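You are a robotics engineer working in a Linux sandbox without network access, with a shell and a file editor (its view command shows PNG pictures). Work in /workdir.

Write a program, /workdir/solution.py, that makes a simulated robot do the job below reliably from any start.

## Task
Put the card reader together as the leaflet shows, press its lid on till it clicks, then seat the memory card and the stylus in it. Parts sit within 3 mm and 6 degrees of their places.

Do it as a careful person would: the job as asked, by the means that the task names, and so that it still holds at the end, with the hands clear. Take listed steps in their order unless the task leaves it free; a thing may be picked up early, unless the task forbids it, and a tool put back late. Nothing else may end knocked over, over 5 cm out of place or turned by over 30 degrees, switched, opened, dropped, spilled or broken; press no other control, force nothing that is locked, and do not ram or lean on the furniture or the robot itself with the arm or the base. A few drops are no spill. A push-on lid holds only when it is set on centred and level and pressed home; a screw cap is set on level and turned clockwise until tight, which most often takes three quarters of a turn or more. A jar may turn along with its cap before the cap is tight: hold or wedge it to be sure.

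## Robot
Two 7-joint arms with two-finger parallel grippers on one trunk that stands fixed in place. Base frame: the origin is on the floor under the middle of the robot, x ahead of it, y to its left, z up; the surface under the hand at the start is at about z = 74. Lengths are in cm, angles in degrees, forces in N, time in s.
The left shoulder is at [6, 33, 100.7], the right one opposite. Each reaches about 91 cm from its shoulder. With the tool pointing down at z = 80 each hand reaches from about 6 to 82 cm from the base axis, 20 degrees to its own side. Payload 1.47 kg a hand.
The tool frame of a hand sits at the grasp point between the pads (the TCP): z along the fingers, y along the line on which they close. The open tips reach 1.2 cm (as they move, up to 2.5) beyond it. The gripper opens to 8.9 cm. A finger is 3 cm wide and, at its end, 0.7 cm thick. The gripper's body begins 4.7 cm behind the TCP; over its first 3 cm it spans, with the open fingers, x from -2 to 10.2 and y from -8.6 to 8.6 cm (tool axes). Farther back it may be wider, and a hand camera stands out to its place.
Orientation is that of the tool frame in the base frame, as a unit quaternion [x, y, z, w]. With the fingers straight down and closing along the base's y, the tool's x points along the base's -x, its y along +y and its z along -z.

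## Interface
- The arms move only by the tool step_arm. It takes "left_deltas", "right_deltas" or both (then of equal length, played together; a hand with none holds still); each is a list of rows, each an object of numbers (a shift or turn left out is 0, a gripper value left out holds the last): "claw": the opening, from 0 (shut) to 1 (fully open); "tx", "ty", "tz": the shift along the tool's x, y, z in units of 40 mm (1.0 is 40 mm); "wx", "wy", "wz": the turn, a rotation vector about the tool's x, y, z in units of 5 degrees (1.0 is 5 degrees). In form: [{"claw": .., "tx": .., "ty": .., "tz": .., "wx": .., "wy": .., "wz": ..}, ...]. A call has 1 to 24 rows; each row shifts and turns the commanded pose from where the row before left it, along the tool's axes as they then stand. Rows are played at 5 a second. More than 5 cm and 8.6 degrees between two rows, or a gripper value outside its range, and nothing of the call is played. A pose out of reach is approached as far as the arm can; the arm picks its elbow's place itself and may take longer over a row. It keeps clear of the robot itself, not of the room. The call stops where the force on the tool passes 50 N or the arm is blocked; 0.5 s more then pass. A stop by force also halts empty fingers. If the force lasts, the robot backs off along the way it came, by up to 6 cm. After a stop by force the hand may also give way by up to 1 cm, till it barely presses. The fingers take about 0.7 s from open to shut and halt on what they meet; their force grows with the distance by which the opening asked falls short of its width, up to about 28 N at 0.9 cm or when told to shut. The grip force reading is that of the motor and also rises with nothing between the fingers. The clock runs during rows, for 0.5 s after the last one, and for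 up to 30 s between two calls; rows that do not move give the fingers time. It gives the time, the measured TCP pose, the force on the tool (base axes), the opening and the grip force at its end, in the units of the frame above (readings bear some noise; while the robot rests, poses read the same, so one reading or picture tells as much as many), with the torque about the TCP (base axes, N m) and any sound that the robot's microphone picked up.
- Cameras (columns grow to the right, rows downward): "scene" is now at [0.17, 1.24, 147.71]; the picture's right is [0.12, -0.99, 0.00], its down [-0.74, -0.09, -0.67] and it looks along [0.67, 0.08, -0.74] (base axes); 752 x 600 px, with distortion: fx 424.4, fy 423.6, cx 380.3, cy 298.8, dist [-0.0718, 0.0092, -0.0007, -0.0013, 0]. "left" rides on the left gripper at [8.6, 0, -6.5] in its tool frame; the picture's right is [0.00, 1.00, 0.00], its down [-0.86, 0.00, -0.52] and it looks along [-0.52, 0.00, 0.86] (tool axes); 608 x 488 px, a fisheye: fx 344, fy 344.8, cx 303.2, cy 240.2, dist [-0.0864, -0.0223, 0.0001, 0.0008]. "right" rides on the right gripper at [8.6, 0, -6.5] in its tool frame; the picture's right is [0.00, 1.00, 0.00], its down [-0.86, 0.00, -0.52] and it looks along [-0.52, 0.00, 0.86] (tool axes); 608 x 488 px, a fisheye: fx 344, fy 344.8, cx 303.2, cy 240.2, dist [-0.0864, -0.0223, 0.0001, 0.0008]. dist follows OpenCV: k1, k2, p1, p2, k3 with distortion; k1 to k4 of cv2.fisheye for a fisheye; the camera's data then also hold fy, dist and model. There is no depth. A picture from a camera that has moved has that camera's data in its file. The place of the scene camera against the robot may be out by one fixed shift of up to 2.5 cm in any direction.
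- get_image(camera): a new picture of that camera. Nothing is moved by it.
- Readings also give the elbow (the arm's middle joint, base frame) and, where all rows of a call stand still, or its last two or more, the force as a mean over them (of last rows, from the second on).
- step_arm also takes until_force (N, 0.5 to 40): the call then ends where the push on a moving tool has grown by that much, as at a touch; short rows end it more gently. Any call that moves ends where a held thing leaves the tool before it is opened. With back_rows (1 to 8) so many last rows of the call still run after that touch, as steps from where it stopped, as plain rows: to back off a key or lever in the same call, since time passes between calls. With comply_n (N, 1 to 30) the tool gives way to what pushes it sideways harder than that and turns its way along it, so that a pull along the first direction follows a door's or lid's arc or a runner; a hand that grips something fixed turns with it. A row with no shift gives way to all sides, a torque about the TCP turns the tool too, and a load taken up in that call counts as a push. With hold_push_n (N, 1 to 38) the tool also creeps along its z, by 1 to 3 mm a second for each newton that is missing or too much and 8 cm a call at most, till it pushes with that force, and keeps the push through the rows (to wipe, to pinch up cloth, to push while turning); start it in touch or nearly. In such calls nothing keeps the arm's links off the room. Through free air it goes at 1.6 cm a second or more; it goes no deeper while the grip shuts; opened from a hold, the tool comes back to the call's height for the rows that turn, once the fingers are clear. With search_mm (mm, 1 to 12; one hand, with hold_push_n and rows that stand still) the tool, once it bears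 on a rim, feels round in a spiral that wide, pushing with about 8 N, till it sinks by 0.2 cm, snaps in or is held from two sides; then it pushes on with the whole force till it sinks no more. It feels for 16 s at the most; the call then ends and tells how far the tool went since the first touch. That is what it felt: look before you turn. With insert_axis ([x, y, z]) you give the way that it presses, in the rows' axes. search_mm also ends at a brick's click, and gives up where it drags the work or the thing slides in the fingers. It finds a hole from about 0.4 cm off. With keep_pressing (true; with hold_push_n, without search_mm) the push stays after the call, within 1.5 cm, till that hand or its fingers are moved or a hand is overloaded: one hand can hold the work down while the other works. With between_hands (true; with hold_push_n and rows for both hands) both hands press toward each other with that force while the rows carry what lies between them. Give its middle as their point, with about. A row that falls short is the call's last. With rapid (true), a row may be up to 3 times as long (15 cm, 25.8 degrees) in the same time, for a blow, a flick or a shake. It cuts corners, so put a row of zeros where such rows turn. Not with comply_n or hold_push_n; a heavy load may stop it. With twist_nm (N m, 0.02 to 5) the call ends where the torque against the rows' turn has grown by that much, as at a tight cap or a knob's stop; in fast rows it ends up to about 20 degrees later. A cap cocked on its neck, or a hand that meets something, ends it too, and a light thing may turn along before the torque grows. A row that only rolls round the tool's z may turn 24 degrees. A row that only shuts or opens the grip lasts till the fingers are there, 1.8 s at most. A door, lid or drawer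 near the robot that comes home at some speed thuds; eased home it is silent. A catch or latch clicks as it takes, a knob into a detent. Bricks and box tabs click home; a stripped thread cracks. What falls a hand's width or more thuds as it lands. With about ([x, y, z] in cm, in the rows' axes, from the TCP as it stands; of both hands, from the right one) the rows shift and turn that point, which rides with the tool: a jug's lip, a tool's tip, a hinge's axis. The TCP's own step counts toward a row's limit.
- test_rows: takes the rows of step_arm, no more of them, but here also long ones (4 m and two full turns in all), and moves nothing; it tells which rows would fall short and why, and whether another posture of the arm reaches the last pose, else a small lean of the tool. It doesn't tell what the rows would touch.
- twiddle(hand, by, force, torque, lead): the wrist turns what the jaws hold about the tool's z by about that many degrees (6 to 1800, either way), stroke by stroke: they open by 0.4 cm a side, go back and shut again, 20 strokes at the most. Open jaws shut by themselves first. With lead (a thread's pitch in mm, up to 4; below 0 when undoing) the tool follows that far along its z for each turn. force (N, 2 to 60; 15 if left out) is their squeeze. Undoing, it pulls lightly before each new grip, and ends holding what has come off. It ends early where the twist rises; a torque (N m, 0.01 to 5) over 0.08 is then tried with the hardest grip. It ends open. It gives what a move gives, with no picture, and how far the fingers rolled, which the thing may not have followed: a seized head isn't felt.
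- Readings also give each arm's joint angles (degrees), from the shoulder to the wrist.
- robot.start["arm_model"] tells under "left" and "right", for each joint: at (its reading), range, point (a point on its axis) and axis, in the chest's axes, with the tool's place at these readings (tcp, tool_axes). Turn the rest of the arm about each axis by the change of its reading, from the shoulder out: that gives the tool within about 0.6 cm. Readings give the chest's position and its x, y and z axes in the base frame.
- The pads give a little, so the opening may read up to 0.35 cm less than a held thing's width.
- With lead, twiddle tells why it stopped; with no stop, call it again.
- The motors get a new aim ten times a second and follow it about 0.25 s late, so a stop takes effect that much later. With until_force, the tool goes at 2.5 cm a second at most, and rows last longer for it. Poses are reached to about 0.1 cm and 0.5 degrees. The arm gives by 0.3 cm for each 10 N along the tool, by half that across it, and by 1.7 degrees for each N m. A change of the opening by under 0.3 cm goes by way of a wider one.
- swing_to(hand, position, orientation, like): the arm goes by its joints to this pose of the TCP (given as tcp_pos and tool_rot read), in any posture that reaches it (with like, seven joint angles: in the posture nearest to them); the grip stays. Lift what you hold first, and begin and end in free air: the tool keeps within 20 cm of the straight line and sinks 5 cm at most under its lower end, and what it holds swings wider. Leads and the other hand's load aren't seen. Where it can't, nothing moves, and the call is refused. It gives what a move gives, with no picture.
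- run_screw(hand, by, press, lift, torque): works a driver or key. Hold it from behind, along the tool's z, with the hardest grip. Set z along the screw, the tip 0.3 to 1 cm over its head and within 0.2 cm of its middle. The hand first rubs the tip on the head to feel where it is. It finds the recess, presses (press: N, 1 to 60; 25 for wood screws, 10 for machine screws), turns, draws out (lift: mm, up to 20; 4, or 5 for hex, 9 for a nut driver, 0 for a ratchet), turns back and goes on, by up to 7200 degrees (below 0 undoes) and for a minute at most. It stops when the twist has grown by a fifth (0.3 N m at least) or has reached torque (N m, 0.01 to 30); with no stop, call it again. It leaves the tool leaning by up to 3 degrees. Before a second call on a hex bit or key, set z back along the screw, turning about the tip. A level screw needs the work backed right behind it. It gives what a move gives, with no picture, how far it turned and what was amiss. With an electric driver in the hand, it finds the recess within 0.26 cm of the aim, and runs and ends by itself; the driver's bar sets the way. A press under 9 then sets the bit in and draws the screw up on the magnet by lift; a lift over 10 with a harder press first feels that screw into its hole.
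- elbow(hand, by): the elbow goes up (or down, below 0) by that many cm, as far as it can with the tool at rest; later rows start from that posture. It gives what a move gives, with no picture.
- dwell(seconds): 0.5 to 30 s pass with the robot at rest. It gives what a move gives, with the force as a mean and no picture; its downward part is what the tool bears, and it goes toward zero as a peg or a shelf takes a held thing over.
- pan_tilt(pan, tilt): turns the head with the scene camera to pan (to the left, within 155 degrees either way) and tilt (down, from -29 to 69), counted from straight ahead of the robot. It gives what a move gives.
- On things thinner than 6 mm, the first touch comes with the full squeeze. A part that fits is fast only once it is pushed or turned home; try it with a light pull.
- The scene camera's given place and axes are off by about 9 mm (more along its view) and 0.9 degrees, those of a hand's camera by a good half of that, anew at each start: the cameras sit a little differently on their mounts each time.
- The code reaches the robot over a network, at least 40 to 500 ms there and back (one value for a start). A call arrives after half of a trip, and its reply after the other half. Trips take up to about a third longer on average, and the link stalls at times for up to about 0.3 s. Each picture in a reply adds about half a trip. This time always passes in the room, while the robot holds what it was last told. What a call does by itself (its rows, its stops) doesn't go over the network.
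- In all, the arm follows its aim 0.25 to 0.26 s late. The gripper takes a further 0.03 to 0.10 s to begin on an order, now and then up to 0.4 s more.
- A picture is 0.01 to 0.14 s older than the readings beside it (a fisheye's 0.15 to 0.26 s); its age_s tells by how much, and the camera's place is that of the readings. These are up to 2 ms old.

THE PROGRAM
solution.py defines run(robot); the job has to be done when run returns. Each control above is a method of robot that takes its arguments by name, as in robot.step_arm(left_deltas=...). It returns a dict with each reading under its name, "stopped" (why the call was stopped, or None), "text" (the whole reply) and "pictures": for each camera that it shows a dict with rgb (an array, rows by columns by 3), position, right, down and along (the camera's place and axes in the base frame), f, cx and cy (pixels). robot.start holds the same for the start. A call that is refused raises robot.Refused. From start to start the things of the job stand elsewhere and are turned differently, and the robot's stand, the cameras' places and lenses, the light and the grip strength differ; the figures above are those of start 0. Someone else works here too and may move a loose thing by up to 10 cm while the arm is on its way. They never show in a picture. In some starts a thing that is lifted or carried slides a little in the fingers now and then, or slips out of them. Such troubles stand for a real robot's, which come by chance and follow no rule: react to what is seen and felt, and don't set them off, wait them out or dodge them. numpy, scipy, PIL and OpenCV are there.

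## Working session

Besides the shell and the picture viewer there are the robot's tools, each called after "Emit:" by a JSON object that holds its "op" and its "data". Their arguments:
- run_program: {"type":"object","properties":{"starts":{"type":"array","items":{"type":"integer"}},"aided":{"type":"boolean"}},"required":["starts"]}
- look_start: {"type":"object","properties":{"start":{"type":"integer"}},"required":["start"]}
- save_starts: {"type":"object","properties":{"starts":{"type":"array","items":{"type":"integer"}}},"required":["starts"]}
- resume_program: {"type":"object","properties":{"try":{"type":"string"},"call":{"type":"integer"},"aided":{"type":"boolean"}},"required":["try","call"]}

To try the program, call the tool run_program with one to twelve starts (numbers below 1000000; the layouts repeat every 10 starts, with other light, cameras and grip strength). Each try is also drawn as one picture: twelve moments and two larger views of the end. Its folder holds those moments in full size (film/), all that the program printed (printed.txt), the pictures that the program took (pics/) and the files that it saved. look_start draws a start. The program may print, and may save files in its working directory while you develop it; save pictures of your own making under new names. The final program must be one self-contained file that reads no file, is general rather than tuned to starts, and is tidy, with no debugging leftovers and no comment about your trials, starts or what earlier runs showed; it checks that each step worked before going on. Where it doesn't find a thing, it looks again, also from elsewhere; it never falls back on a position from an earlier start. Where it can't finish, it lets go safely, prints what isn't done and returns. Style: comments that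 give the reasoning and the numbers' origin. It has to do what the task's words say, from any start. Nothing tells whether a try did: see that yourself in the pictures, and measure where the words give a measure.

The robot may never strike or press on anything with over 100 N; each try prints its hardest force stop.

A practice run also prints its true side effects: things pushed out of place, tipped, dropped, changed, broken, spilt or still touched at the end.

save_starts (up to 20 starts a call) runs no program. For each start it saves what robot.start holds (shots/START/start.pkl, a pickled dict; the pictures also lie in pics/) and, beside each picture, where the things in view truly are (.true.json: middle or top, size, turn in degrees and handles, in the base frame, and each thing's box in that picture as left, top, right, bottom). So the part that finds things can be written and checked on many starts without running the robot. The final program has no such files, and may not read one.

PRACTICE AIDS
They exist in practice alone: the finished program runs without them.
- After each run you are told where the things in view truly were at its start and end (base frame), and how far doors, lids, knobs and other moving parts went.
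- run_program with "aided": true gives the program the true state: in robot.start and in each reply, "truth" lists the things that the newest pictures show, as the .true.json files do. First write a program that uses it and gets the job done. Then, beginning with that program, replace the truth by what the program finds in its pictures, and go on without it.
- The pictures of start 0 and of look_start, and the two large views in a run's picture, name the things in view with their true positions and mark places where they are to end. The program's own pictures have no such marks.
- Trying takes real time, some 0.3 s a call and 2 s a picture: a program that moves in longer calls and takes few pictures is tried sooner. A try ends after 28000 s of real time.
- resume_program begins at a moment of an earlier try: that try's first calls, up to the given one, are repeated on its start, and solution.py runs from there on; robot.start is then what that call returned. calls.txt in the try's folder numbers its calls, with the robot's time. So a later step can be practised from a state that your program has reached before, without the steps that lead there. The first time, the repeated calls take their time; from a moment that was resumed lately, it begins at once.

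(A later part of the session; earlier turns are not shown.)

```bash
cd /workdir && cat src/25_hand.py src/30_vision.py
```

```text
# ---------------------------------------------------------------------------
# The hand, in the tool's frame: the robot's description, and for the fingers
# what the hand's own camera shows of them.
# ---------------------------------------------------------------------------
DOWN = np.diag([-1.0, 1.0, -1.0])  # fingers down, camera toward the robot
FULL_OPENING = 8.88
PAD = 1.48  # half the width of a pad


def tip_depth(opening):
    """How far the finger tips reach beyond the TCP: they swing on links 5.5 cm long."""
    return np.sqrt(5.5 ** 2 - (opening / 2 - 0.9) ** 2) - 2.95


def block(x0, x1, y0, y1, z0, z1):
    return prism(rect(x0, x1, min(y0, y1), max(y0, y1)), z0, z1, (0.1, 0.1, 0.1))


@functools.lru_cache(None)
def finger_shape(opening):
    """Plate, pad and rib of both fingers. They look 2.2 mm shorter than a touch shows them to be."""
    h, t = opening / 2, tip_depth(opening) - 0.22
    solids = []
    for s in (-1, 1):
        on_plate = pose([0, s * (h + 0.09), t - 1.82], np.eye(3)[[1, 2, 0]])
        solids += [block(-1.52, 1.52, s * (h + 0.16), s * (h + 0.74), t - 3.55, t),
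                   prism(oblong(3.72, 2 * PAD, 0.2), -0.07, 0.07, (0.1, 0.1, 0.1), place=on_plate),
                   block(-0.75, 0.75, s * (h + 0.74), s * (h + 1.42), t - 3.5, t - 0.96)]
    return Shape(solids)


@functools.lru_cache(None)
def knuckle_shape(opening):
    """Rough blocks round the links and the palm, which hide the bottom of the picture."""
    h, t = opening / 2, tip_depth(opening)
    return Shape([block(-1.9, 1.9, s * (h + 0.1), s * (h + 5), -7, t - 3.3) for s in (-1, 1)]
                 + [block(-2, 2, -7, 7, -8, -3.3)], 5)


def skin(x0, x1, y0, y1, z0, z1, spacing):
    """Points all over the outside of a block, and of its mirror image on the other finger."""
    ends = np.array([[x0, y0, z0], [x1, y1, z1]])
    steps = [np.linspace(a, b, int(np.ceil((b - a) / spacing)) + 1) for a, b in ends.T]
    points = np.stack(np.meshgrid(*steps), -1).reshape(-1, 3)
    points = points[(points[:, None] == ends).any((1, 2))]
    return np.vstack([points, points * [1, -1, 1]])


@functools.lru_cache(None)
def hand_points(width, opening):
    """Points on the fingers, their links and the hand's body, between two openings."""
    shut, wide = width / 2, opening / 2
    t = max(tip_depth(width), tip_depth(opening))
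    tips = np.vstack([skin(-1.52, 1.52, shut, wide + 0.74, t - 0.01, t, 0.3),
                      skin(-0.75, 0.75, wide + 0.9, wide + 1.42, t - 0.97, t - 0.96, 0.3)]
                     + [skin(x, x, shut, wide + 0.74, t - 3.6, t, 0.35) for x in (-1.52, 1.52)])
    links = np.vstack([skin(-1.3, 1.3, shut + 0.5, wide + 2.0, t - 5.3, t - 3.9, 0.7),
                       skin(-1.3, 1.3, wide + 2.0, wide + 3.4, t - 6.7, t - 5.3, 0.7)])
    body = np.vstack([skin(-1.5, 1.5, 0.7, max(wide + 3.7, 5.0), -8, -5.2, 1.4),  # palm
                      skin(2, 10.2, 0.6, 1.8, -11, -4.7, 1.4),  # camera
                      skin(-3.8, 3.8, 0.7, 5.5, -14, -7.7, 1.6),  # housing
                      skin(-4.5, 4.5, 1.5, 4.5, -29, -14, 3.0)])  # wrist
    return np.unique(tips, axis=0), links, body


# ---------------------------------------------------------------------------
# Pictures
# ---------------------------------------------------------------------------
def tones(rgb):
    """Lightness and two colour shares. Shade changes the first alone, and contrasts not at all."""
    r, g, b = np.moveaxis(rgb, -1, 0)
    light = (r + g + b) / 3 + 0.12  # the addend keeps the grain in black from being blown up
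    return np.stack([0.8 * np.log(light), (r - g) / light, ((r + g) / 2 - b) / light], -1)


class Mount:
    """How a camera really sits, against the place and axes that its pictures give."""

    def __init__(self, error=np.eye(4), shift=1.1, turn=1.2):
        # Before any picture, it may be out by twice what the robot's description says.
        self.error = error.copy()
        self.certainty = np.diag(1 / np.repeat([shift, np.radians(turn)], 3) ** 2)


class View:
    """One picture with its camera. Colours are taken as shares of the table's."""

    def __init__(self, picture, mount, hand=()):
        self.mount, self.hand = mount, list(hand)
        axes = np.array([picture['right'], picture['down'], picture['along']]).T
        self.given = pose(picture['position'], Rotation.from_matrix(axes).as_matrix())
        self.focal = np.array([picture['f'], picture.get('fy', picture['f'])])
        self.middle = np.array([picture['cx'], picture['cy']])
        self.dist, self.fisheye = picture['dist'], picture['model'] == 'fisheye'
        self.rgb = picture['rgb']
        self.size = np.array(self.rgb.shape[1::-1])
        h, w = self.rgb.shape[:2]
        self.white = np.median(self.rgb[h // 12:h * 5 // 8:3, w // 6:w * 5 // 6:3], axis=(0, 1))
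        self.image = self.rgb.astype(np.float32) / np.maximum(self.white, 20).astype(np.float32)
        self.tones = tones(cv2.GaussianBlur(self.image, (0, 0), 0.7))

    @property
    def camera(self):
        return self.given @ self.mount.error

    def pixels(self, q):
        """Pixels of points in the camera's frame."""
        k = self.dist
        r = np.hypot(q[..., 0], q[..., 1]) + 1e-9
        if self.fisheye:
            a = np.minimum(np.arctan2(r, q[..., 2]), 1.35)  # the polynomial folds back beyond
            a2 = a * a
            scale = a * (1 + a2 * (k[0] + a2 * (k[1] + a2 * (k[2] + a2 * k[3])))) / r
        else:
            z = np.maximum(q[..., 2], r / 1.6)
            a2 = (r / z) ** 2
            scale = (1 + a2 * (k[0] + a2 * k[1])) / z
        return q[..., :2] * scale[..., None] * self.focal + self.middle

    def project(self, points):
        return self.pixels(apply(inverse(self.camera), points))

    def rays(self, uv):
        """Unit rays through pixels, in the base frame."""
        flat = (np.asarray(uv, float) - self.middle) / self.focal
        a = np.linspace(0, 1.2 if self.fisheye else 1.0, 600)
        along = self.pixels(np.stack([np.sin(a), 0 * a, np.cos(a)], 1))[:, 0]
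        a = np.interp(norm(flat, -1), (along - self.middle[0]) / self.focal[0], a)[..., None]
        return np.concatenate([unit(flat) * np.sin(a), np.cos(a)], -1) @ self.camera[:3, :3].T

    def on_level(self, uv, z):
        rays, eye = self.rays(uv), self.camera[:3, 3]
        return eye + rays * ((z - eye[2]) / np.minimum(rays[..., 2:], -0.05))

    def inside(self, uv, border=3):
        ok = ((uv > border) & (uv < self.size - 1 - border)).all(-1)
        if self.fisheye:  # its round field ends 0.9 focal lengths from the middle
            ok &= norm(uv - self.middle, -1) < 0.9 * self.focal[0] - border
        return ok

    def sample(self, uv, image=None):
        uv = uv.astype(np.float32)
        return cv2.remap(self.image if image is None else image, uv[..., 0], uv[..., 1],
                         cv2.INTER_LINEAR, borderMode=cv2.BORDER_REPLICATE)


def look_through(view, scene, rays):
    """Depth, expected colour and index of the (shape, pose) in the scene that each ray meets."""
    eye = view.camera[:3, 3]
    depth, which = np.full(len(rays), np.inf), np.full(len(rays), -1)
    colour = np.ones((len(rays), 3))
    for index, (shape, p) in enumerate(scene):
        to = apply(p, shape.centre) - eye
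        near = np.flatnonzero(to @ to - (rays @ to) ** 2 < shape.radius ** 2)
        if len(near):
            d, n, c = shape.cast(apply(inverse(p), eye), rays[near] @ p[:3, :3])
            first = d < depth[near]
            # Light comes from above: upright faces show 0.6 of a top's brightness.
            shade = 0.6 + 0.4 * np.maximum(n[first] @ p[2, :3], -0.3)
            near = near[first]
            depth[near], which[near], colour[near] = d[first], index, c[first] * shade[:, None]
    return depth, colour, which


class Outline:
    """The edge points of a shape that a view should show, with the contrast across them."""

    def __init__(self, view, shape, p, others=(), most=600):
        eye = apply(inverse(p), view.camera[:3, 3])
        facing = np.einsum('nij,nj->ni', shape.faces, eye - shape.points) > 0
        rim = facing[:, 0] != facing[:, 1]
        keep = np.flatnonzero(np.where(shape.hollow, shape.crease,
                                       rim | shape.crease & facing[:, 0]))
        keep = keep[::1 + len(keep) // (2 * most)]
        world = apply(p, shape.points[keep])
        uv = view.project(world)
        along = view.project(world + 0.02 * shape.tangents[keep] @ p[:3, :3].T) - uv
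        across = unit(along[:, ::-1] * [1, -1])
        rays = view.rays(np.concatenate([uv - 0.9 * across, uv + 0.9 * across, uv]))
        depth, colour, which = look_through(view, [(shape, p)] + list(others) + view.hand, rays)
        n = len(keep)
        distance = norm(world - view.camera[:3, 3], 1)
        seen = (depth[2 * n:] > distance - 0.06) & view.inside(uv)
        seen &= (which[:n] == 0) | (which[n:2 * n] == 0)
        seen &= np.abs(depth[:2 * n].reshape(2, n) - distance).min(0) < 0.04 * distance
        # A finger may lie behind an edge, but where it covers a part its model is too rough.
        seen &= ((which <= len(others)) | (depth > np.tile(distance, 3))).reshape(3, n).all(0)
        contrast = tones(colour[n:2 * n]) - tones(colour[:n])
        # A colour that is not a number stands for bare metal, which may be light or dark.
        seen &= ~(norm(contrast, 1) < 0.09)
        seen &= ~np.isnan(colour[:2 * n, 0]).reshape(2, n).all(0) | shape.crease[keep]
        # Where the colours differ, they tell more than lightness, which shadows can reverse.
        coloured = norm(contrast[:, 1:], 1) > 0.25
        contrast[coloured, 0] *= 0.3
        self.view, self.index = view, keep[seen]
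        self.points, self.across = shape.points[self.index], across[seen]
        self.metal = np.isnan(contrast[seen, 0])
        self.expected = np.where(self.metal, 0.45, norm(contrast[seen], 1))
        self.direction = unit(np.nan_to_num(contrast[seen]))

    def response(self, step):
        """How much of the change in tone across each edge point (last axis but one) is as expected."""
        return np.where(self.metal, norm(step, -1), (step * self.direction).sum(-1))

    def match(self, p, reach):
        """Looks across each edge point for the picture's edge: offsets in pixels and weights."""
        if not len(self.points):
            return np.zeros(0), np.zeros(0)
        steps = np.arange(-np.ceil(2 * reach) - 5, np.ceil(2 * reach) + 6) / 2
        uv = self.view.project(apply(p, self.points))
        line = uv + steps[:, None, None] * self.across
        along = self.across[:, ::-1] * [1, -1]
        profile = sum(self.view.sample(line + k * along) for k in (-1, 0, 1)) / 3
        tone, rise, steps = tones(profile), profile[4:] - profile[:-4], steps[2:-2]
        response = self.response(tone[4:] - tone[:-4])
        # Grain gives steps of up to about 0.025; a real edge shows at least 0.3 of the expected one.
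        grain = 0.025 / (profile[2:-2].mean(-1) + 0.12)
        strength = np.clip((response - grain) / (0.06 + 0.3 * self.expected), 0, 1)
        strength[1:-1] *= (response[1:-1] >= response[:-2]) & (response[1:-1] > response[2:])
        merit = strength * (response + 0.3) * np.exp(-0.5 * (steps[:, None] / reach) ** 2)
        best, each = merit[2:-2].argmax(0) + 2, np.arange(len(uv))
        # Tones draw an edge toward its dark side, so its exact place is taken from plain colours.
        around = (rise[best + np.arange(-2, 3)[:, None], each] * rise[best, each]).sum(-1)
        peak = around[1:-1].argmax(0)
        a, b, c = (around[peak + k, each] for k in range(3))
        shift = peak - 1 + np.clip(0.5 * (a - c) / np.minimum(a - 2 * b + c, -1e-6), -1, 1)
        strength = strength[best, each]
        return np.where(strength > 0, steps[best] + shift / 2, 0), strength * self.view.inside(uv)


def nudged(p, step, about):
    """A pose after a small shift and turn (radians) about a point."""
    turn = spin(np.degrees(step[3:]))
    return pose(about + turn @ (p[:3, 3] - about) + step[:3], turn @ p[:3, :3])


class Guess:
    """A thing's pose while it is being fitted, and how far it may be from the first guess.

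    slack: shifts (cm) and turns (degrees) along the axes of frame (default: the base's).
    """

    def __init__(self, shape, p, slack, frame=None):
        self.shape, self.pose = shape, p.copy()
        frame = np.kron(np.eye(2), np.eye(3) if frame is None else frame)
        spread = np.r_[slack[:3], np.radians(slack[3:])]
        self.certainty = frame @ np.diag(1 / spread ** 2) @ frame.T
        self.moved = np.zeros(6)
        self.agreement, self.in_sight = 0.0, 0

    @property
    def centre(self):
        return apply(self.pose, self.shape.centre)


def fit(guesses, views, reaches=(8, 4, 2, 1.5), others=(), mounts=(), most=600):
    """Moves the guesses, and the mounts named, till their edges lie on those of the pictures.

    Gauss-Newton on the distances across the edges, with a search that narrows from
    round to round. Leaves in each guess the share of its edge points that were found.
    """
    mounts = list(mounts)
    size = 6 * (len(guesses) + len(mounts))
    moved = [g.moved for g in guesses] + [np.zeros(6) for _ in mounts]
    for reach in reaches:
        outlines = [(i, Outline(v, g.shape, g.pose, most=most, others=list(others) + [
            (h.shape, h.pose) for h in guesses if h is not g]))
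            for i, g in enumerate(guesses) for v in views
            if v.inside(v.project(g.centre), -40)]
        for _ in range(3):
            normal, pull = np.zeros((size, size)), np.zeros(size)
            for k, item in enumerate(guesses + mounts):
                normal[6 * k:6 * k + 6, 6 * k:6 * k + 6] = item.certainty
                pull[6 * k:6 * k + 6] = -item.certainty @ moved[k]
            tally = np.zeros((len(guesses), 2))
            for i, outline in outlines:
                view, guess = outline.view, guesses[i]
                offset, weight = outline.match(guess.pose, reach)
                if not len(offset):
                    continue
                tally[i] += (np.minimum(2 * weight, 1) * (np.abs(offset) < 1)).sum(), len(offset)
                # Errors along one edge go together, so a point counts as 2 pixels of noise.
                weight = weight / (1 + (offset / (0.35 * reach)) ** 2) / max(2.0, reach) ** 2
                world = apply(guess.pose, outline.points)
                q = apply(inverse(view.camera), world)
                uv = view.pixels(q)
                slope = np.stack([((view.pixels(q + 1e-4 * e) - uv) * outline.across).sum(1)
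                                  for e in np.eye(3)], 1) / 1e-4
                in_base = slope @ view.camera[:3, :3].T
                rows = np.c_[in_base, np.cross(world - guess.centre, in_base)]
                columns = np.arange(6) + 6 * i
                if view.mount in mounts:
                    rows = np.c_[rows, -slope, -np.cross(q, slope)]
                    first = 6 * (len(guesses) + mounts.index(view.mount))
                    columns = np.r_[columns, np.arange(6) + first]
                normal[np.ix_(columns, columns)] += rows.T @ (rows * weight[:, None])
                pull[columns] += rows.T @ (weight * offset)
            steps = np.linalg.solve(normal, pull).reshape(-1, 6)
            for total, step in zip(moved, steps):
                total += step
            for guess, step in zip(guesses, steps):
                guess.pose = nudged(guess.pose, step, guess.centre)
            for mount, step in zip(mounts, steps[len(guesses):]):
                mount.error = mount.error @ pose(step[:3], spin(np.degrees(step[3:])))
    for guess, (found, expected) in zip(guesses, tally):
        guess.agreement, guess.in_sight = found / max(expected, 1), expected
```

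```bash
cd /workdir && cat src/35_finding.py src/40_arm.py
```

```text
# ---------------------------------------------------------------------------
# Finding things: blobs of the right colour say where, edges say how it lies.
# ---------------------------------------------------------------------------
FLAT = [3, 3, 0.1, 0.01, 0.01, 20]  # slack of a thing that rests on the table
ROUND = ('sleeve', 'button', 'pipe')
HOLDERS = ('stand', 'rack', 'cradle', 'card holder')

# Hue (degrees), saturation and brightness against the table, with a margin round
# what the parts show in light and shade.
LOOKS = {
    'battery': ((195, 240), (0.28, 1), (0.3, 9)),
    'board': ((95, 145), (0.17, 1), (0.3, 1.3)),
    'pipe': ((136, 165), (0.2, 1), (0.4, 9)),
    'button': ((-15, 9), (0.42, 1), (0.4, 9)),
    'sleeve': ((29, 60), (0.25, 1), (0.3, 9)),
    'card': ((31, 60), (0.3, 1), (0.4, 9)),
    'stylus': ((-60, 300), (0, 0.45), (0, 0.42)),
    'lid': ((-60, 300), (0, 0.16), (1.27, 9)),
    'shell': ((-60, 300), (0, 0.2), (0.3, 0.8)),
    **dict.fromkeys(HOLDERS, ((9, 28), (0.3, 1), (0.25, 9))),
}

# The ways a thing can come to rest on the table, the likeliest first.
RESTS = {name: [np.eye(3)] for name in SHAPES}
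RESTS.update({name: [np.eye(3), ry(90)] for name in ROUND})
RESTS['battery'] += [rx(90), ry(90)]
RESTS['card'] = [rx(-90), rx(90)]
RESTS['stylus'] = [rx(90), rx(180)]
# Turns that leave a part the same, as far as the leaflet shows.
SYMMETRIES = {name: [np.eye(4)] for name in SHAPES}
SYMMETRIES.update({name: [pose(rot=rz(a)) for a in range(0, 360, 15)] for name in ROUND})
SYMMETRIES.update({name: [np.eye(4), pose(rot=rz(180))] for name in ('battery', 'stylus')})
# Ways to stand that need something to lean on.
PROPPED = {'card': [np.eye(3)], 'stylus': [np.eye(3)] + [rx(90) @ rz(a) for a in (45, 90, 135)]}


def resting(name, rot, xy):
    """The pose in which a thing, so turned, rests on the table with its middle at xy."""
    shape = SHAPES[name]
    centre = rot @ shape.centre
    return pose([xy[0] - centre[0], xy[1] - centre[1], TABLE - (shape.corners @ rot[2]).min()], rot)


def centre_of(name, p):
    return apply(p, SHAPES[name].centre)


def scene_of(things, without=()):
    return [(SHAPES[name], p) for name, p in things.items() if name not in without]


def within_work_area(points):
    """Ahead of the robot, and not much beyond the reach of its hands."""
    x, y = points[..., 0], points[..., 1]
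    return (x > 25) & (np.abs(y) < 58) & (np.hypot(x, y) < 95)


def grid(reach_x, reach_y, step):
    x, y = (np.arange(-round(r / step), round(r / step) + 1) * step for r in (reach_x, reach_y))
    return np.stack(np.meshgrid(x, y, [0.0]), -1).reshape(-1, 3)


def shift_scores(view, shape, p, shifts, others=(), gap=2.0):
    """For each shift of a pose, the share of the shape's edges that the picture bears out."""
    outline = Outline(view, shape, p, others, most=110)
    if len(outline.points) < 10:
        return np.zeros(len(shifts))
    uv = view.project(apply(p, outline.points) + shifts[:, None])
    step = (view.sample(uv + gap * outline.across, view.tones)
            - view.sample(uv - gap * outline.across, view.tones))
    share = outline.response(step) / (0.1 + 0.5 * outline.expected)
    return (np.clip(share, -0.3, 1) * view.inside(uv)).mean(1)


def best_pose(views, shape, poses, shifts, others=(), gap=2.0, toll=0.0):
    """The best score among all these poses and shifts, and that pose.

    toll is taken off the score for each cm from the first pose, which wins a near tie so.
    """
    best = (-np.inf, None)
    for p in poses:
        scores = np.mean([shift_scores(v, shape, p, shifts, others, gap) for v in views], 0)
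        swing = norm(apply(p, shape.corners) - apply(poses[0], shape.corners), 1).max()
        scores -= toll * (norm(shifts, 1) + swing)
        if scores.max() > best[0]:
            best = (scores.max(), shifted(p, shifts[scores.argmax()]))
    return best


def blobs(view, name, things):
    """Patches of a thing's colour that no known thing explains: place and area (cm2) of each."""
    hue, saturation, value = cv2.split(cv2.cvtColor(cv2.blur(view.image, (2, 2)), cv2.COLOR_RGB2HSV))
    if name == 'shell':  # grey on grey: it is only darker than the table right beside it
        around = cv2.medianBlur(np.clip(100 * value, 1, 255).astype(np.uint8), 121)
        value = 100 * value / around
    mask = np.ones(hue.shape, bool)
    for channel, (low, high) in zip(((hue + 60) % 360 - 60, saturation, value), LOOKS[name]):
        mask &= (channel >= low) & (channel <= high)
    uv = np.argwhere(mask)[:, ::-1].astype(float)
    uv = uv[view.inside(uv, 8)]
    uv = uv[within_work_area(view.on_level(uv, TABLE + 1))]
    which = look_through(view, scene_of(things, [name]) + view.hand, view.rays(uv))[2]
    known = [n for n in things if n != name]
    # What lies in the shell or stands in a holder may be seen against either.
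    see_through = [-1] + [i for i, n in enumerate(known)
                          if name not in HOLDERS + ('shell',) and n in HOLDERS + ('shell',)]
    u, v = uv[np.isin(which, see_through)].astype(int).T
    mask = np.zeros(hue.shape, np.uint8)
    mask[v, u] = 1
    mask = cv2.morphologyEx(mask, cv2.MORPH_CLOSE, np.ones((9, 9) if name == 'shell' else (3, 3)))
    mask = cv2.morphologyEx(mask, cv2.MORPH_OPEN, np.ones((5, 5) if name == 'stylus' else (3, 3)))
    _, _, stats, middles = cv2.connectedComponentsWithStats(mask)
    found = []
    for area, uv in zip(stats[1:, cv2.CC_STAT_AREA], middles[1:]):
        at = view.on_level(uv, TABLE + 1)
        found.append((uv, area * (norm(at - view.camera[:3, 3]) / view.focal[0]) ** 2))
    return found


def sharpest(views, point, things, name, count=3):
    """The views that see a point from nearest, with nothing but low things in the way."""
    def distance(view):
        to = point - view.camera[:3, 3]
        around = unit(to + grid(1, 1, 1) * min(SHAPES[name].radius, 3))
        tall = [(SHAPES[n], p) for n, p in things.items() if n in ('leaflet', 'stand') and n != name]
        hidden = look_through(view, tall + view.hand, around)[0] < norm(to) - 1
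        hidden |= ~view.inside(view.project(view.camera[:3, 3] + around), 10)
        return norm(to) * (1 + 2 * hidden.mean()) if hidden.mean() < 0.7 else np.inf

    ranked = sorted((distance(v), i) for i, v in enumerate(views))
    return [views[i] for d, i in ranked[:count] if d < 1.8 * ranked[0][0]]


def measure(name, p, views, things, reaches=(5, 3, 2, 1.5)):
    """Fits a thing freely; if it turns out to rest on the table, again as resting on it."""
    shape, others = SHAPES[name], scene_of(things, [name])
    guess = Guess(shape, p, [1, 1, 0.5, 8, 8, 10] if len(views) > 1 else [1, 1, 0.1, 2, 2, 10])
    fit([guess], views, reaches, others)
    rot = guess.pose[:3, :3]
    if name in ROUND and abs(rot[2, 2]) < 0.5:  # on its side, any side is as good as another
        rot = rot @ rz(heading(-rot[2]))
    for rest in RESTS[name]:
        for turn in SYMMETRIES[name]:
            top = rot @ turn[:3, :3] @ rest[2]
            flat = Guess(shape, resting(name, least_turn(top, UP) @ rot, guess.centre), FLAT)
            if angle_between(top, UP) < 6 and abs(flat.centre[2] - guess.centre[2]) < 0.3:
                fit([flat], views, reaches[1:], others)
                return flat if flat.agreement > 0.85 * guess.agreement else guess
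    return guess


def identify(name, view, uv, views, things):
    """The best fit of a thing to a blob, over all the ways in which it may lie there."""
    shape, others = SHAPES[name], scene_of(things, [name])
    eye = view.camera[:3, 3]
    views = sharpest(views, view.on_level(uv, TABLE + 1), things, name)
    leeway = 0.25 + 0.35 * shape.radius
    starts = []
    for rest in RESTS[name] + PROPPED.get(name, []):
        # Turn in steps that move the thing's ends by half a centimetre.
        yaws = np.arange(0, 360, min(30, np.degrees(0.5 / shape.radius)))
        if name in HOLDERS or name == 'battery' or name in ROUND:
            yaws = yaws[yaws < (1 if name in ROUND and abs(rest[2, 2]) > 0.5 else 180)]
        # The stylus's blob is its head.
        mark = [0, 0, 5.7] if name == 'stylus' else shape.centre
        poses = [resting(name, rz(yaw) @ rest, [0, 0]) for yaw in yaws]
        poses = [shifted(p, view.on_level(uv, apply(p, mark)[2]) - apply(p, mark)) for p in poses]
        starts.append(best_pose([view], shape, poses, grid(leeway, leeway, 0.22), others))
    fits = []
    for score, p in starts:
        if score < 0.75 * max(s for s, _ in starts) or not views:
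            continue
        if name not in HOLDERS:
            # It may lie on something: try it higher up along the line of sight, and tipped.
            ray = eye - centre_of(name, p)
            p = best_pose(views, shape, [p], np.arange(0, 4, 0.15)[:, None] * ray / ray[2], others)[1]
            tips = [np.r_[0, 0, 0, np.radians(t)] for t in grid(1, 1, 1) * 11]
            nearby = np.vstack([grid(0.4, 0.4, 0.2) + [0, 0, z] for z in (-0.25, 0, 0.25, 0.5)])
            p = best_pose(views, shape, [nudged(p, t, centre_of(name, p)) for t in tips],
                          nearby, others)[1]
        fits.append(measure(name, p, views, things))
    return max(fits, key=lambda g: g.agreement, default=None)


# Area in cm2 of each thing's blob as the hands see it from above and aslant.
AREAS = {'battery': 8, 'board': 14, 'pipe': 2.3, 'button': 3, 'sleeve': 2.6, 'card': 3, 'stylus': 7,
         'lid': 55, 'shell': 45, 'stand': 30, 'rack': 28, 'card holder': 10, 'cradle': 15}


def find(name, views, things):
    """Looks for a thing all over these views. Returns its best fit, or None."""
    leads = []
    for view in views:
        for uv, area in blobs(view, name, things):
            odd = abs(np.log(area / AREAS[name]))
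            if odd < 1.5:
                distance = norm(view.on_level(uv, TABLE + 1) - view.camera[:3, 3])
                leads.append((odd + distance / 20, view, uv))
    fits, tried = [], []
    for _, view, uv in sorted(leads, key=lambda lead: lead[0]):
        at = view.on_level(uv, TABLE + 1)
        if len(tried) < 6 and sum(norm(at - other) < 3 for other in tried) < 2:
            tried.append(at)
            guess = identify(name, view, uv, views, things)
            if guess is not None and guess.agreement > 0.4:
                fits.append(guess)
                if guess.agreement > (0.7 if name in ROUND else 0.52):
                    break
    return max(fits, key=lambda g: g.agreement, default=None)


def find_leaflet(view):
    """The leaflet's pose from the scene picture; it stands behind the parts, facing the robot."""
    poses = [pose([80, 0, TABLE], rz(yaw)) for yaw in range(-146, -30, 4)]
    score, p = best_pose([view], SHAPES['leaflet'], poses, grid(30, 45, 1.5), gap=5)
    return p if score > 0.3 else None


def refine_leaflet(p, views):
    """The scene camera's place may be 2.5 cm out; the hands' pictures tell better."""
    shape = SHAPES['leaflet']
    turns = [p @ pose(rot=rz(a)) for a in (0, -2, 2, -4, 4, -6, 6)]
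    guess = Guess(shape, best_pose(views, shape, turns, grid(5, 5, 0.4), gap=4, toll=0.005)[1], FLAT)
    fit([guess], views, (10, 6, 3))
    return guess.pose


# ---------------------------------------------------------------------------
# Room for the hand, and the reach of the arm
# ---------------------------------------------------------------------------
class Relief:
    """The height of all that stands on the table, on a grid of 1 mm.

    It is kept three times, widened by 1.5, 4.5 and 10 mm: for the least room that a
    finger needs, for ample room, and for the coarser points on the hand's body.
    """
    CORNER, CELL, SIZE = np.array([10.0, -75.0]), 0.1, (1500, 1150)

    def __init__(self, things, without=()):
        layers = []
        for shape, p in scene_of(things, without):
            for solid in shape.solids:
                a, b = apply(p, solid.edges[:, 0]), apply(p, solid.edges[:, 1])
                points = np.vstack([a + share * (b - a) for share in np.linspace(0, 1, 25)])
                z = points[:, 2]
                levels = np.linspace(z.min(), z.max(), min(25, int(np.ptp(z) / 0.2) + 2))
                layers += [(top, cv2.convexHull(self.cells(points[z >= low])))
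                           for low, top in zip(levels, levels[1:])]
        heights = np.full(self.SIZE, TABLE, np.float32)
        for top, outline in sorted(layers, key=lambda layer: layer[0]):
            cv2.fillConvexPoly(heights, outline, top)
        self.tight, self.ample, self.wide = (
            cv2.dilate(heights, cv2.getStructuringElement(cv2.MORPH_ELLIPSE, (n, n)))
            for n in (3, 9, 21))

    def cells(self, points):
        cells = np.round((points[..., :2] - self.CORNER) / self.CELL).astype(np.int32)
        return np.clip(cells, 0, np.array(self.SIZE[::-1], np.int32) - 1)

    def room(self, heights, poses, points):
        """For each pose, how far the lowest of the points stays above what is under it."""
        least = np.zeros(len(poses))
        for i in range(0, len(poses), 500):
            some = poses[i:i + 500].astype(np.float32)
            world = points.astype(np.float32) @ some[:, :3, :3].transpose(0, 2, 1)
            world += some[:, None, :3, 3]
            cells = self.cells(world)
            least[i:i + 500] = (world[..., 2] - heights[cells[..., 1], cells[..., 0]]).min(1)
        return least


def posture(shoulder, poses):
    """Stretch (cm), wrist bend and wrist twist (degrees) and wrist height for tool poses.

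    From the arm's model: upper arm 29.8 cm, forearm 35.1 cm with its axis 12.7 degrees
    under it, and a wrist 24.7 cm behind the TCP and 7.6 cm beside the tool's axis. The
    elbow is taken to be straight above the line from shoulder to wrist.
    """
    x, z = poses[..., :3, 0], poses[..., :3, 2]
    behind = poses[..., :3, 3] - 24.7 * z - shoulder
    wrist = behind
    for _ in range(4):
        stretch = norm(wrist, -1)
        along = unit(wrist)
        under = unit(along * along[..., 2:] - UP)
        cosine = (stretch ** 2 + 35.1 ** 2 - 29.8 ** 2) / (2 * 35.1 * stretch)
        droop = (np.arccos(np.clip(cosine, -1, 1)) + np.radians(12.7))[..., None]
        forearm = along * np.cos(droop) + under * np.sin(droop)
        beside = unit(forearm - z * (forearm * z).sum(-1, keepdims=True))
        wrist = behind - 7.6 * beside
    bend = np.degrees(np.arccos(np.clip((forearm * z).sum(-1), -1, 1)))
    # A wrist above the tool's axis that has flipped over counts as bent the other way.
    bend *= np.where((np.cross(forearm, z) * np.cross(along, -UP)).sum(-1) < -0.1, -1, 1)
    twist = np.degrees(np.arctan2(-(np.cross(beside, x) * z).sum(-1), (beside * x).sum(-1)))
    return norm(wrist, -1), bend, twist, wrist[..., 2] + shoulder[2]


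def strain(shoulder, poses):
    """A cost for how near the arm is to its limits in these poses; beyond them it is infinite."""
    stretch, bend, twist, height = posture(shoulder, poses)
    # Straight, the arm spans 64.9 cm; the last joint stops at 175 degrees, and the arm's
    # own choice of elbow moves that by up to 20; at no bend the wrist locks.
    fine = (stretch < 64.0) & (np.abs(twist) < 158) & (bend > 20) & (bend < 150)
    fine &= (height > TABLE + 12) & (stretch > 25)
    cost = (np.maximum(stretch - 59, 0) / 5) ** 2 + (np.maximum(np.abs(twist) - 140, 0) / 25) ** 2
    return np.where(fine, cost + (np.maximum(45 - bend, 0) / 25) ** 2, np.inf)


def attitude(yaw, lean=(0, 0, 0)):
    """The tool turned by yaw about the vertical, then leant by a rotation vector."""
    return spin(lean) @ rz(yaw) @ DOWN


def yaw_and_lean(p):
    lean = least_turn(-UP, p[:3, 2])
    return heading(-lean.T @ p[:3, 0]), turn_vector(lean)


def between(a, b, share):
    turn = turn_vector(b[:3, :3] @ a[:3, :3].T)
    return pose(a[:3, 3] + share * (b[:3, 3] - a[:3, 3]), spin(share * turn) @ a[:3, :3])


def line(a, b, step, turn_step=7.0):
    """Poses from a to b, evenly spaced."""
    shift, turn = norm(b[:3, 3] - a[:3, 3]), norm(turn_vector(b[:3, :3] @ a[:3, :3].T))
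    count = max(1, int(np.ceil(max(shift / step, turn / turn_step))))
    return [between(a, b, share) for share in np.arange(1, count + 1) / count]


class Trouble(Exception):
    """A step went wrong in a way that calls for a new look and a new plan."""


class Arm:
    """One arm with its gripper and camera."""

    def __init__(self, robot, side):
        self.robot, self.side = robot, side
        self.sign = 1 if side == 'left' else -1
        self.read(robot.start)
        self.aim = self.tcp.copy()  # rows add up on the commanded pose, which no reading gives
        axes = np.array(robot.start['chest axes'])
        self.shoulder = robot.start['chest position'] + robot.start['arm_model'][side]['point'][0] @ axes
        self.mount = Mount()
        given = View(robot.start['pictures'][side], self.mount).given
        self.camera_on_tool = pose((inverse(self.tcp) @ given)[:3, 3], ry(-31.05) @ rz(90))
        self.load = None  # the name of what it holds, and its pose in the tool's frame
        self.width = 0.0  # of what it holds, between the pads

    def read(self, reply):
        self.reply = reply
        self.tcp = pose(reply[f'{self.side}_tcp_pos'],
                        Rotation.from_quat(reply[f'{self.side}_tool_rot']).as_matrix())
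        self.opening = float(np.clip(reply[f'{self.side}_grip_width'], 0, FULL_OPENING))
        self.force = np.array(reply[f'{self.side}_wrist_force'])
        self.twist = self.sign * reply[f'{self.side}_joint angles'][6]

    def play(self, poses, opening=None, **options):
        """Goes through the poses, one a row. Returns why it ended early or short, if it did."""
        for first in range(0, len(poses), 24):
            rows = []
            for p in poses[first:first + 24]:
                step = inverse(self.aim) @ p
                values = np.r_[step[:3, 3] / 4, turn_vector(step[:3, :3]) / 5]
                rows.append(dict(zip(('tx', 'ty', 'tz', 'wx', 'wy', 'wz'), values.tolist())))
                if opening is not None:
                    rows[-1]['claw'] = float(np.clip(opening / FULL_OPENING, 0, 1))
                self.aim = p
            self.read(self.robot.step_arm(**{f'{self.side}_deltas': rows}, **options))
            astray = (norm(self.tcp[:3, 3] - self.aim[:3, 3]) > 1.0
                      or norm(turn_vector(self.tcp[:3, :3].T @ self.aim[:3, :3])) > 4)
            if self.reply['stopped'] or astray or 'hold_push_n' in options:
                self.aim = self.tcp.copy()
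                return self.reply['stopped'] or ('fell short' if astray else None)
        # Each move lands up to 1 mm off, partly by chance and partly by a lasting bias.
        # Going half the way to the reading learns the bias without chasing the chance.
        self.aim = between(self.aim, self.tcp, 0.5)
        return None

    def move(self, target, step=1.0, **options):
        return self.play(line(self.aim, target, step), **options)

    def grip(self, opening):
        self.play([self.aim] * 3, opening)

    def holds(self):
        """The pads give, so that a held thing's width may read up to 0.35 cm short."""
        return self.opening > max(self.width - 0.45, 0.05)

    def points(self, opening=None):
        """Points on the hand and on its load, while the fingers go to another opening."""
        widths = sorted([self.opening, self.opening if opening is None else opening])
        points = list(hand_points(*np.round(widths, 1)))
        if self.load:
            points.append(apply(self.load[1], SHAPES[self.load[0]].points[::3]))
        return np.vstack(points)

    def travel(self, target, relief, opening=None):
        """Up, across and down to a pose, just high enough to clear everything by 1.5 cm."""
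        (yaw0, lean0), (yaw1, lean1) = yaw_and_lean(self.aim), yaw_and_lean(target)
        start, end = self.aim[:3, 3], target[:3, 3]
        # Turn the way round that keeps the last joint off its stop.
        swing = heading(end - self.shoulder) - heading(start - self.shoulder)
        turn = posture(self.shoulder, target)[2] - self.twist + swing
        turn += wrap(yaw1 - yaw0 - turn)
        pace = 3.0 if self.load else 4.2
        count = int(max(norm(end - start) / pace, (abs(turn) + norm(lean1 - lean0)) / 7.5)) + 1

        def across(shares):
            return np.array([pose(start + s * (end - start), attitude(yaw0 + s * turn,
                                                                      lean0 + s * (lean1 - lean0)))
                             for s in shares])

        points = self.points(opening)
        fine = across(np.linspace(0, 1, 5 * count + 1))
        needed = fine[:, 2, 3] + 1.5 - relief.room(relief.wide, fine, points)
        # A straight slope will do where it is clear all along; else the way is level.
        lift = np.max(needed - fine[:, 2, 3])
        path = across(np.arange(count + 1) / count)
        if lift > 0:
            path[:, 2, 3] = np.maximum(path[:, 2, 3], needed.max())
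        poses = line(self.aim, path[0], 2.5) + list(path[1:]) + line(path[-1], target, 1.5)
        stopped = self.play(poses + [target] * 2, opening)  # two rows more, to come to rest
        if stopped:
            raise Trouble(f'the {self.side} arm did not arrive: {stopped}')

    def look(self):
        """A picture from the hand's camera, with the fingers marked as hiding part of it."""
        view = View(self.robot.get_image(camera=self.side)['pictures'][self.side], self.mount)
        view.tool = view.given @ inverse(self.camera_on_tool)
        opening = round(self.opening, 2)
        view.hand = [(finger_shape(opening), view.tool), (knuckle_shape(opening), view.tool)]
        return view


def calibrate(views):
    """Finds how a hand's camera really sits, from its open fingers in these views."""
    for reach in (40, 30, 20, 12, 8, 4, 2, 2):
        for view in views:
            hand, view.hand = view.hand, []
            fingers = Guess(hand[0][0], hand[0][1], [0.001] * 6)
            fit([fingers], [view], (reach,), mounts=[view.mount])
            view.hand = hand
    return fingers.agreement
```

```bash
cd /workdir && cat src/50_grasps.py src/60_cell.py
```

```text
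# ---------------------------------------------------------------------------
# Grasps, and plans that lead from where a part lies to where it belongs
# ---------------------------------------------------------------------------
# Pairs of faces to hold a part by: their middle, the axis across them, the width between
# them, their half sizes, and by how many degrees the fingers may come off the part's top.
ACROSS = {'x': rz(90), 'y': np.eye(3), 'z': rx(90)}
FACES = {
    'shell': [((0, 0, 0.8), 'y', 5.0, (2.0, 0.4), 45)],
    'board': [((-0.2, 1.2, 0.95), 'y', 0.78, (1.5, 0.63), 45),
              ((-0.2, 1.2, 0.95), 'x', 3.0, (0.39, 0.63), 45)],
    'battery': [((0, 0, 0.9), 'y', 2.8, (1.2, 0.9), 180), ((0, 0, 0.9), 'x', 2.4, (1.4, 0.9), 180),
                ((0, 0, 0.9), 'z', 1.8, (1.2, 1.4), 180)],
    'sleeve': [((0, 0, 1.4), 'y', 1.1, (0, 1.4), 180)],
    'button': [((0, 0, 1.05), 'y', 1.28, (0, 1.05), 180)],
    'pipe': [((0, 0, 1.17), 'y', 0.98, (0, 1.17), 180)],
    'lid': [((0, 0, 1.6), 'y', 5.6, (2.0, 0.8), 45)],
    'card': [((0, 0, 1.6), 'y', 0.21, (1.2, 1.6), 45), ((0, 0, 1.6), 'x', 2.4, (0.1, 1.6), 105)],
    'stylus': [((0, 0, 6.1), 'y', 2.1, (1.04, 0.78), 120), ((0, 0, 6.1), 'x', 2.68, (0.75, 0.78), 120),
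               ((0, 0, 4.35), 'y', 1.4, (0.62, 0.6), 105), ((0, 0, 4.35), 'x', 1.4, (0.62, 0.6), 105),
               ((0, 0, 3.45), 'z', 6.9, (0.2, 0.2), 180)],
}
GAP = 0.35  # between each pad and the part before the fingers close


class Grasps:
    """The ways to hold a part: the tool's pose in the part's frame, the width and a cost."""

    def __init__(self, name):
        shape = SHAPES[name]
        found = []
        for middle, axis, width, (a, b), slant in FACES[name]:
            frame = pose(middle, ACROSS[axis])
            face = np.unique(np.stack(np.meshgrid(np.linspace(-a, a, 21), [0.0], np.linspace(-b, b, 21)),
                                      -1).reshape(-1, 3), axis=0)
            beside = apply(inverse(frame), np.vstack([shape.points, shape.corners]))
            beside = beside[np.abs(beside[:, 1]) > width / 2 + 0.04]
            tip = tip_depth(width)
            for angle in range(-slant, min(slant + 1, 180), 15):
                rot = ry(angle) @ DOWN
                flat, rest = face @ rot, beside @ rot
                for aside, depth in itertools.product(np.arange(-5, 6) * 0.4, np.arange(0.4, 2.3, 0.2)):
                    at = np.array([aside, 0, flat[:, 2].min() + depth - tip])
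                    cost = self.cost(flat - at, rest - at, width)
                    if np.isfinite(cost):
                        found += [(frame @ pose(rot @ at, rot @ rz(flip)), width, cost + 0.1 * abs(aside))
                                  for flip in ((0,) if name in ROUND else (0, 180))]
        self.poses, self.widths, self.costs = (np.array(column) for column in zip(*found))

    @staticmethod
    def cost(face, rest, width):
        """A grasp is the better, the deeper and longer the face lies between the pads."""
        tip, h = tip_depth(width), width / 2 + GAP
        x, y, z = np.abs(rest[:, 0]), np.abs(rest[:, 1]), rest[:, 2]
        if ((x < 1.62) & (y < h + 0.84) & (z < tip + 0.1)
                | (x < 0.85) & (y < h + 1.52) & (z < tip - 0.86) | (x < 2) & (z < tip - 3.6)).any():
            return np.inf
        inside = np.minimum(PAD - np.abs(face[:, 0]), tip - face[:, 2])
        if inside.max() < 0.2:
            return np.inf
        span = norm(np.ptp(face[inside > 0.05], axis=0))
        return 0.8 / min(inside.max(), 1.2) + 1.0 / np.clip(span, 0.1, 2.0)


grasps_of = functools.lru_cache(None)(Grasps)


def hand_costs(arms, tools, width, relief, watched):
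    """For each arm and tool pose, a cost of holding something this wide there.

    watched: the other hand is to look on from its own side.
    """
    tilt = np.degrees(np.arccos(np.clip(-tools[:, 2, 2], -1, 1)))
    roll = np.degrees(np.arcsin(np.clip(np.abs(tools[:, 2, 1]), 0, 1)))
    # The finger tips' lowest corner is a quick first test against the table.
    lowest = tools[:, 2, 3] + tip_depth(width) * tools[:, 2, 2] - 1.52 * np.abs(tools[:, 2, 0])
    costs = np.full((len(arms), len(tools)), np.inf)
    some = np.flatnonzero((tilt < 68) & (roll < 30) & (lowest > TABLE + 0.08))
    tools = tools[some]
    cost = np.array([strain(arm.shoulder, tools) for arm in arms])
    cost += (tilt[some] / 40) ** 2 + (roll[some] / 20) ** 2
    tips, links, body = hand_points(width, width + 2 * GAP)
    if watched:
        # The two cameras measure best when they look across each other.
        cost += 1.5 * tools[:, 0, 1] ** 2
        sideways = body[::3] @ tools[:, 1, :3].T
        for row, arm in zip(cost, arms):
            row[(arm.sign * sideways).min(0, initial=0) < -8] = np.inf
    for heights, points, need, price in ((relief.wide, body, 0.8, np.inf),
                                         (relief.tight, tips, 0.08, np.inf),
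                                         (relief.ample, links, 0.3, np.inf),
                                         (relief.ample, tips, 0.25, 0.6)):
        left = np.flatnonzero(np.isfinite(cost).any(0))
        cost[:, left[relief.room(heights, tools[left], points) < need]] += price
    costs[:, some] = cost
    return costs


def grasp_costs(name, p, arms, relief, watched=False):
    """For each arm and grasp: the least cost of holding a part that lies at p, and the tool's pose."""
    grasps, turns = grasps_of(name), np.array(SYMMETRIES[name])
    tools = ((p @ turns)[:, None] @ grasps.poses).reshape(-1, 4, 4)
    widths = np.tile(grasps.widths, len(turns))
    costs = np.zeros((len(arms), len(tools)))
    for width in np.unique(widths):
        costs[:, widths == width] = hand_costs(arms, tools[widths == width], width, relief, watched)
    costs = costs.reshape(len(arms), len(turns), -1)
    tools = tools.reshape(len(turns), -1, 4, 4)
    return costs.min(1), tools[costs.argmin(1), np.arange(tools.shape[1])]


class Move:
    """One pick and set-down: the arm, the width held, the tool's first pose and the part's last."""

    def __init__(self, name, arms, here, there, more=0.0, final=False):
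        grasps = grasps_of(name)
        total = here[0] + there[0] + grasps.costs
        k, g = np.unravel_index(total.argmin(), total.shape)
        self.cost = total[k, g] + 2.0 + more  # each move is one more chance to drop the part
        self.arm, self.width, self.final = arms[k], grasps.widths[g], final
        self.pick, self.grasp = here[1][k, g], grasps.poses[g]
        self.goal = there[1][k, g] @ inverse(self.grasp)


def rests_at(name, spot):
    """The ways in which a part can be put down at a spot on the table."""
    return [resting(name, rz(yaw) @ rest, spot) for rest in RESTS[name] for yaw in range(0, 360, 30)
            if yaw == 0 or name not in ROUND or rest[2, 2] < 0.5]


def plan(name, p, goals, spot, arms, relief, direct=True):
    """The first move of the cheapest way from p to one of the (pose, added cost) goals, or None.

    Where no one grasp serves at both ends, or no direct way is wanted, the way leads
    through one or two rests on the table at the free spot.
    """
    here = grasp_costs(name, p, arms, relief)
    ends = [(grasp_costs(name, goal, arms, relief, name != 'shell'), more) for goal, more in goals]

    def cheapest(moves):
        return min(moves, key=lambda move: move.cost)

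    def finish(start):
        return cheapest(Move(name, arms, start, end, more, True) for end, more in ends)

    moves = [finish(here)] if direct else []
    if not moves or moves[0].cost > 8:
        rests = [grasp_costs(name, rest, arms, relief) for rest in rests_at(name, spot)]
        to_go = [finish(rest).cost for rest in rests]
        to_go = [min([cost] + [Move(name, arms, rest, other, more).cost
                               for other, more in zip(rests, to_go) if more < cost - 2])
                 for rest, cost in zip(rests, to_go)]
        # A part that is only in the way may go to a rest with no known way on.
        moves += [Move(name, arms, here, rest, more if direct else min(more, 30))
                  for rest, more in zip(rests, to_go)]
    return cheapest(moves) if np.isfinite(cheapest(moves).cost) else None


# ---------------------------------------------------------------------------
# Keeping track of the things on the table
# ---------------------------------------------------------------------------
# In the leaflet's order: the part that takes each one up, its place there, and how far
# above that place it first meets something.
SEATS = {
    'board': ('shell', (-1.4, 0, 0.7), 0.6),
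    'battery': ('shell', (2.9, -0.8, 0.3), 0.58),
    'sleeve': ('shell', (*SLEEVE_AT, 0.3), 0.58),
    'button': ('board', (-1.3, -0.8, 0.55), 0.56),
    'pipe': ('board', (0.8, -0.9, 0.16), 0.64),
    'lid': ('shell', (0, 0, 0.3), 0.9),
    'card': ('lid', (*CARD_AT, 0.56), 1.84),
    'stylus': ('sleeve', (0, 0, 0), 2.8),
}
STEPS = ('shell',) + tuple(SEATS)
# Things that are easy to tell come first; what they cover is not searched for the rest.
SEARCH_ORDER = HOLDERS + ('lid', 'battery', 'board', 'button', 'pipe', 'card', 'sleeve', 'stylus',
                          'shell')
SEEN = 0.42  # a right fit finds 0.5 to 0.9 of its edges, a fit to something else under 0.4
# Table points for the two hands to look at; a picture from 24 cm covers about 40 by 30 cm.
SURVEY = [(48, 32), (48, 8), (72, 10), (72, 34), (48, -28), (50, -6), (74, -6), (74, -28)]
CLOSER_SURVEY = [(36, 20), (60, 22), (60, 46), (82, 22), (84, 4), (36, -16), (62, -16), (60, -42),
                 (84, -18)]


def raised(p, by):
    return shifted(p, by * UP)


def nearest_alike(name, p, like):
    """Of the poses that look the same as p, the one that is turned least against another."""
    if name in ROUND:
        return pose(p[:3, 3], least_turn(like[:3, 2], p[:3, 2]) @ like[:3, :3])
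    return max((p @ turn for turn in SYMMETRIES[name]),
               key=lambda q: np.trace(q[:3, :3].T @ like[:3, :3]))


class Cell:
    """The two arms and what is known of the table."""

    def __init__(self, robot):
        self.robot = robot
        self.arms = [Arm(robot, 'left'), Arm(robot, 'right')]
        self.things = {}  # the pose of each thing, as last seen
        self.lost = set(SEARCH_ORDER)  # things whose pose is unknown or no longer to be trusted
        self.seated = []  # the parts of the reader so far

    def other(self, arm):
        return self.arms[1 - self.arms.index(arm)]

    def standing(self, *without):
        """The things that are not in a hand."""
        held = tuple(arm.load[0] for arm in self.arms if arm.load)
        return {name: p for name, p in self.things.items() if name not in without + held}

    def relief(self, *without):
        return Relief(self.standing(*without))

    def park(self, arm):
        """Out to the side and up, clear of the other arm and of the scene camera's view."""
        place = pose([34, 44 * arm.sign, TABLE + 24], attitude(110 * arm.sign))
        if norm(arm.aim[:3, 3] - place[:3, 3]) > 2:
            arm.travel(place, self.relief())

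    def look_at(self, point, distance=24):
        """A picture of a table point, by the nearer empty hand and as much from above as may be."""
        point = np.array([point[0], point[1], TABLE])
        arm = min((arm for arm in self.arms if not arm.load), key=lambda a: -a.sign * point[1])
        self.park(self.other(arm))
        outward = unit(np.cross(point - arm.shoulder, UP))
        sight = ry(-19) @ UP  # the middle of what the fingers leave of the picture
        tools, costs = [], []
        for yaw, slope in itertools.product(range(0, 360, 30), range(0, 61, 10)):
            ray = spin(slope * outward) @ -UP
            rot = least_turn(attitude(yaw) @ sight, ray) @ attitude(yaw)
            tools.append(pose(point - distance * ray - rot @ arm.camera_on_tool[:3, 3], rot))
            costs.append((slope / 20) ** 2 + abs(wrap(yaw - yaw_and_lean(arm.aim)[0])) / 200)
        tools, relief = np.array(tools), self.relief()
        costs += strain(arm.shoulder, tools)
        costs[relief.room(relief.wide, tools, arm.points(FULL_OPENING) * 1.1) < 3] = np.inf
        if not np.isfinite(costs.min()):
            return []
        arm.travel(tools[costs.argmin()], relief, FULL_OPENING)
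        return [arm.look()]

    def survey(self):
        """The first look round: the leaflet to keep clear of, the cameras' seats, then all parts."""
        for arm in self.arms:
            self.park(arm)
        leaflet = find_leaflet(View(self.robot.get_image(camera='scene')['pictures']['scene'], Mount()))
        if leaflet is not None:
            self.things['leaflet'] = leaflet
        views = [view for point in SURVEY for view in self.look_at(point)]
        for arm in self.arms:
            calibrate([view for view in views if view.mount is arm.mount][:3])
        if leaflet is not None:
            self.things['leaflet'] = refine_leaflet(leaflet, views)
        self.review(views)
        if self.lost & set(STEPS):
            self.review(views + [view for point in CLOSER_SURVEY for view in self.look_at(point, 20)])

    def search(self, name):
        """Looks for a thing round the place where it was last seen, then all over the table."""
        rounds = [(SURVEY, 24), (CLOSER_SURVEY, 20)]
        if name in self.things:
            x, y = centre_of(name, self.things[name])[:2]
            rounds.insert(0, ([(x - 2, y + 6), (x + 2, y - 6)], 22))
        views = []
        for points, distance in rounds:
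            views += [view for point in points for view in self.look_at(point, distance)]
            self.review(views)
            if name not in self.lost:
                return
        raise Trouble(f'the {name} is nowhere to be seen')

    def review(self, views):
        """Checks the known parts against new pictures, and looks in them for the lost things."""
        if self.seated:
            self.follow_reader(views)
        for name in STEPS:
            if name in self.standing() and name not in self.lost:
                self.check(name, views)
        for name in SEARCH_ORDER:
            if name in self.lost and name not in self.seated:
                guess = find(name, views, self.standing(*self.lost))
                if guess:
                    self.things[name] = guess.pose
                    self.lost.discard(name)

    def check(self, name, views):
        """Measures a part again, if it is in sight, and notes whether it has left its place."""
        covered = 'lid' in self.seated and name in STEPS[:STEPS.index('lid')]
        near = sharpest(views, centre_of(name, self.things[name]), self.things, name, 2)
        if covered or not near or name == self.landmark() or name == 'shell' and self.seated:
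            return
        guess = measure(name, self.things[name], near, self.standing())
        if guess.in_sight < 30:
            return
        if guess.agreement > SEEN:
            self.things[name] = guess.pose
        elif guess.agreement < 0.3:
            self.lost.add(name)
        if name in self.seated and (name in self.lost or not self.in_seat(name, slack=2)):
            self.seated.remove(name)

    def landmark(self):
        """The part by which the reader is best told."""
        return next((name for name in ('lid', 'board', 'shell') if name in self.seated), None)

    def move_reader(self, name, p):
        """Takes all of the reader along to a new pose of one of its parts, flat on the table."""
        was = self.things[name]
        turn = rz(heading(p[:3, 0]) - heading(was[:3, 0]))
        change = pose([*p[:2, 3], was[2, 3]], turn) @ pose(-was[:3, 3])
        for part in self.seated:
            self.things[part] = change @ self.things[part]

    def follow_reader(self, views):
        """Finds the reader again, should it have been pushed."""
        name = self.landmark()
        near = sharpest(views, centre_of(name, self.things[name]), self.things, name, 2)
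        guess = measure(name, self.things[name], near, self.standing()) if near else None
        if guess and guess.agreement < SEEN + 0.1 or name in self.lost:
            self.lost.add(name)
            guess = find(name, views, self.standing(*self.seated, *self.lost))
        if guess:
            self.move_reader(name, guess.pose)
            self.lost.discard(name)

    def seat(self, name):
        host, at, _ = SEATS[name]
        frame = self.things['shell' if host in ROUND else host]
        return pose(apply(self.things[host], at), rz(heading(frame[:3, 0])))

    def misfit(self, name):
        """How far a part is from its seat: sideways and upward (cm), tilted and turned (degrees)."""
        p = self.things[name]
        off = inverse(nearest_alike(name, self.seat(name), p)) @ p
        return (norm(off[:2, 3]), off[2, 3], angle_between(off[:3, 2], UP),
                abs(heading(off[:3, 0])))

    def in_seat(self, name, slack=1):
        """Within two thirds of the task's 3 mm; parts lean in their play by nearly its 6 degrees."""
        return (np.abs(self.misfit(name)) < slack * np.array([0.2, 0.2, 6, 4.5])).all()

    def free_spot(self, wish, room, *without):
        """The spot nearest to a wish, in easy reach of both hands, with that much room round it."""
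        spots = grid(9, 24, 1.0) + [49, 0, TABLE]
        points = np.vstack([apply(p, shape.points[::5]) for shape, p in scene_of(self.standing(*without))])
        free = np.array([norm(points[:, :2] - spot[:2], 1).min() for spot in spots])
        return spots[np.argmin(norm(spots[:, :2] - wish[:2], 1) + 4 * np.maximum(room - free, 0))]
```

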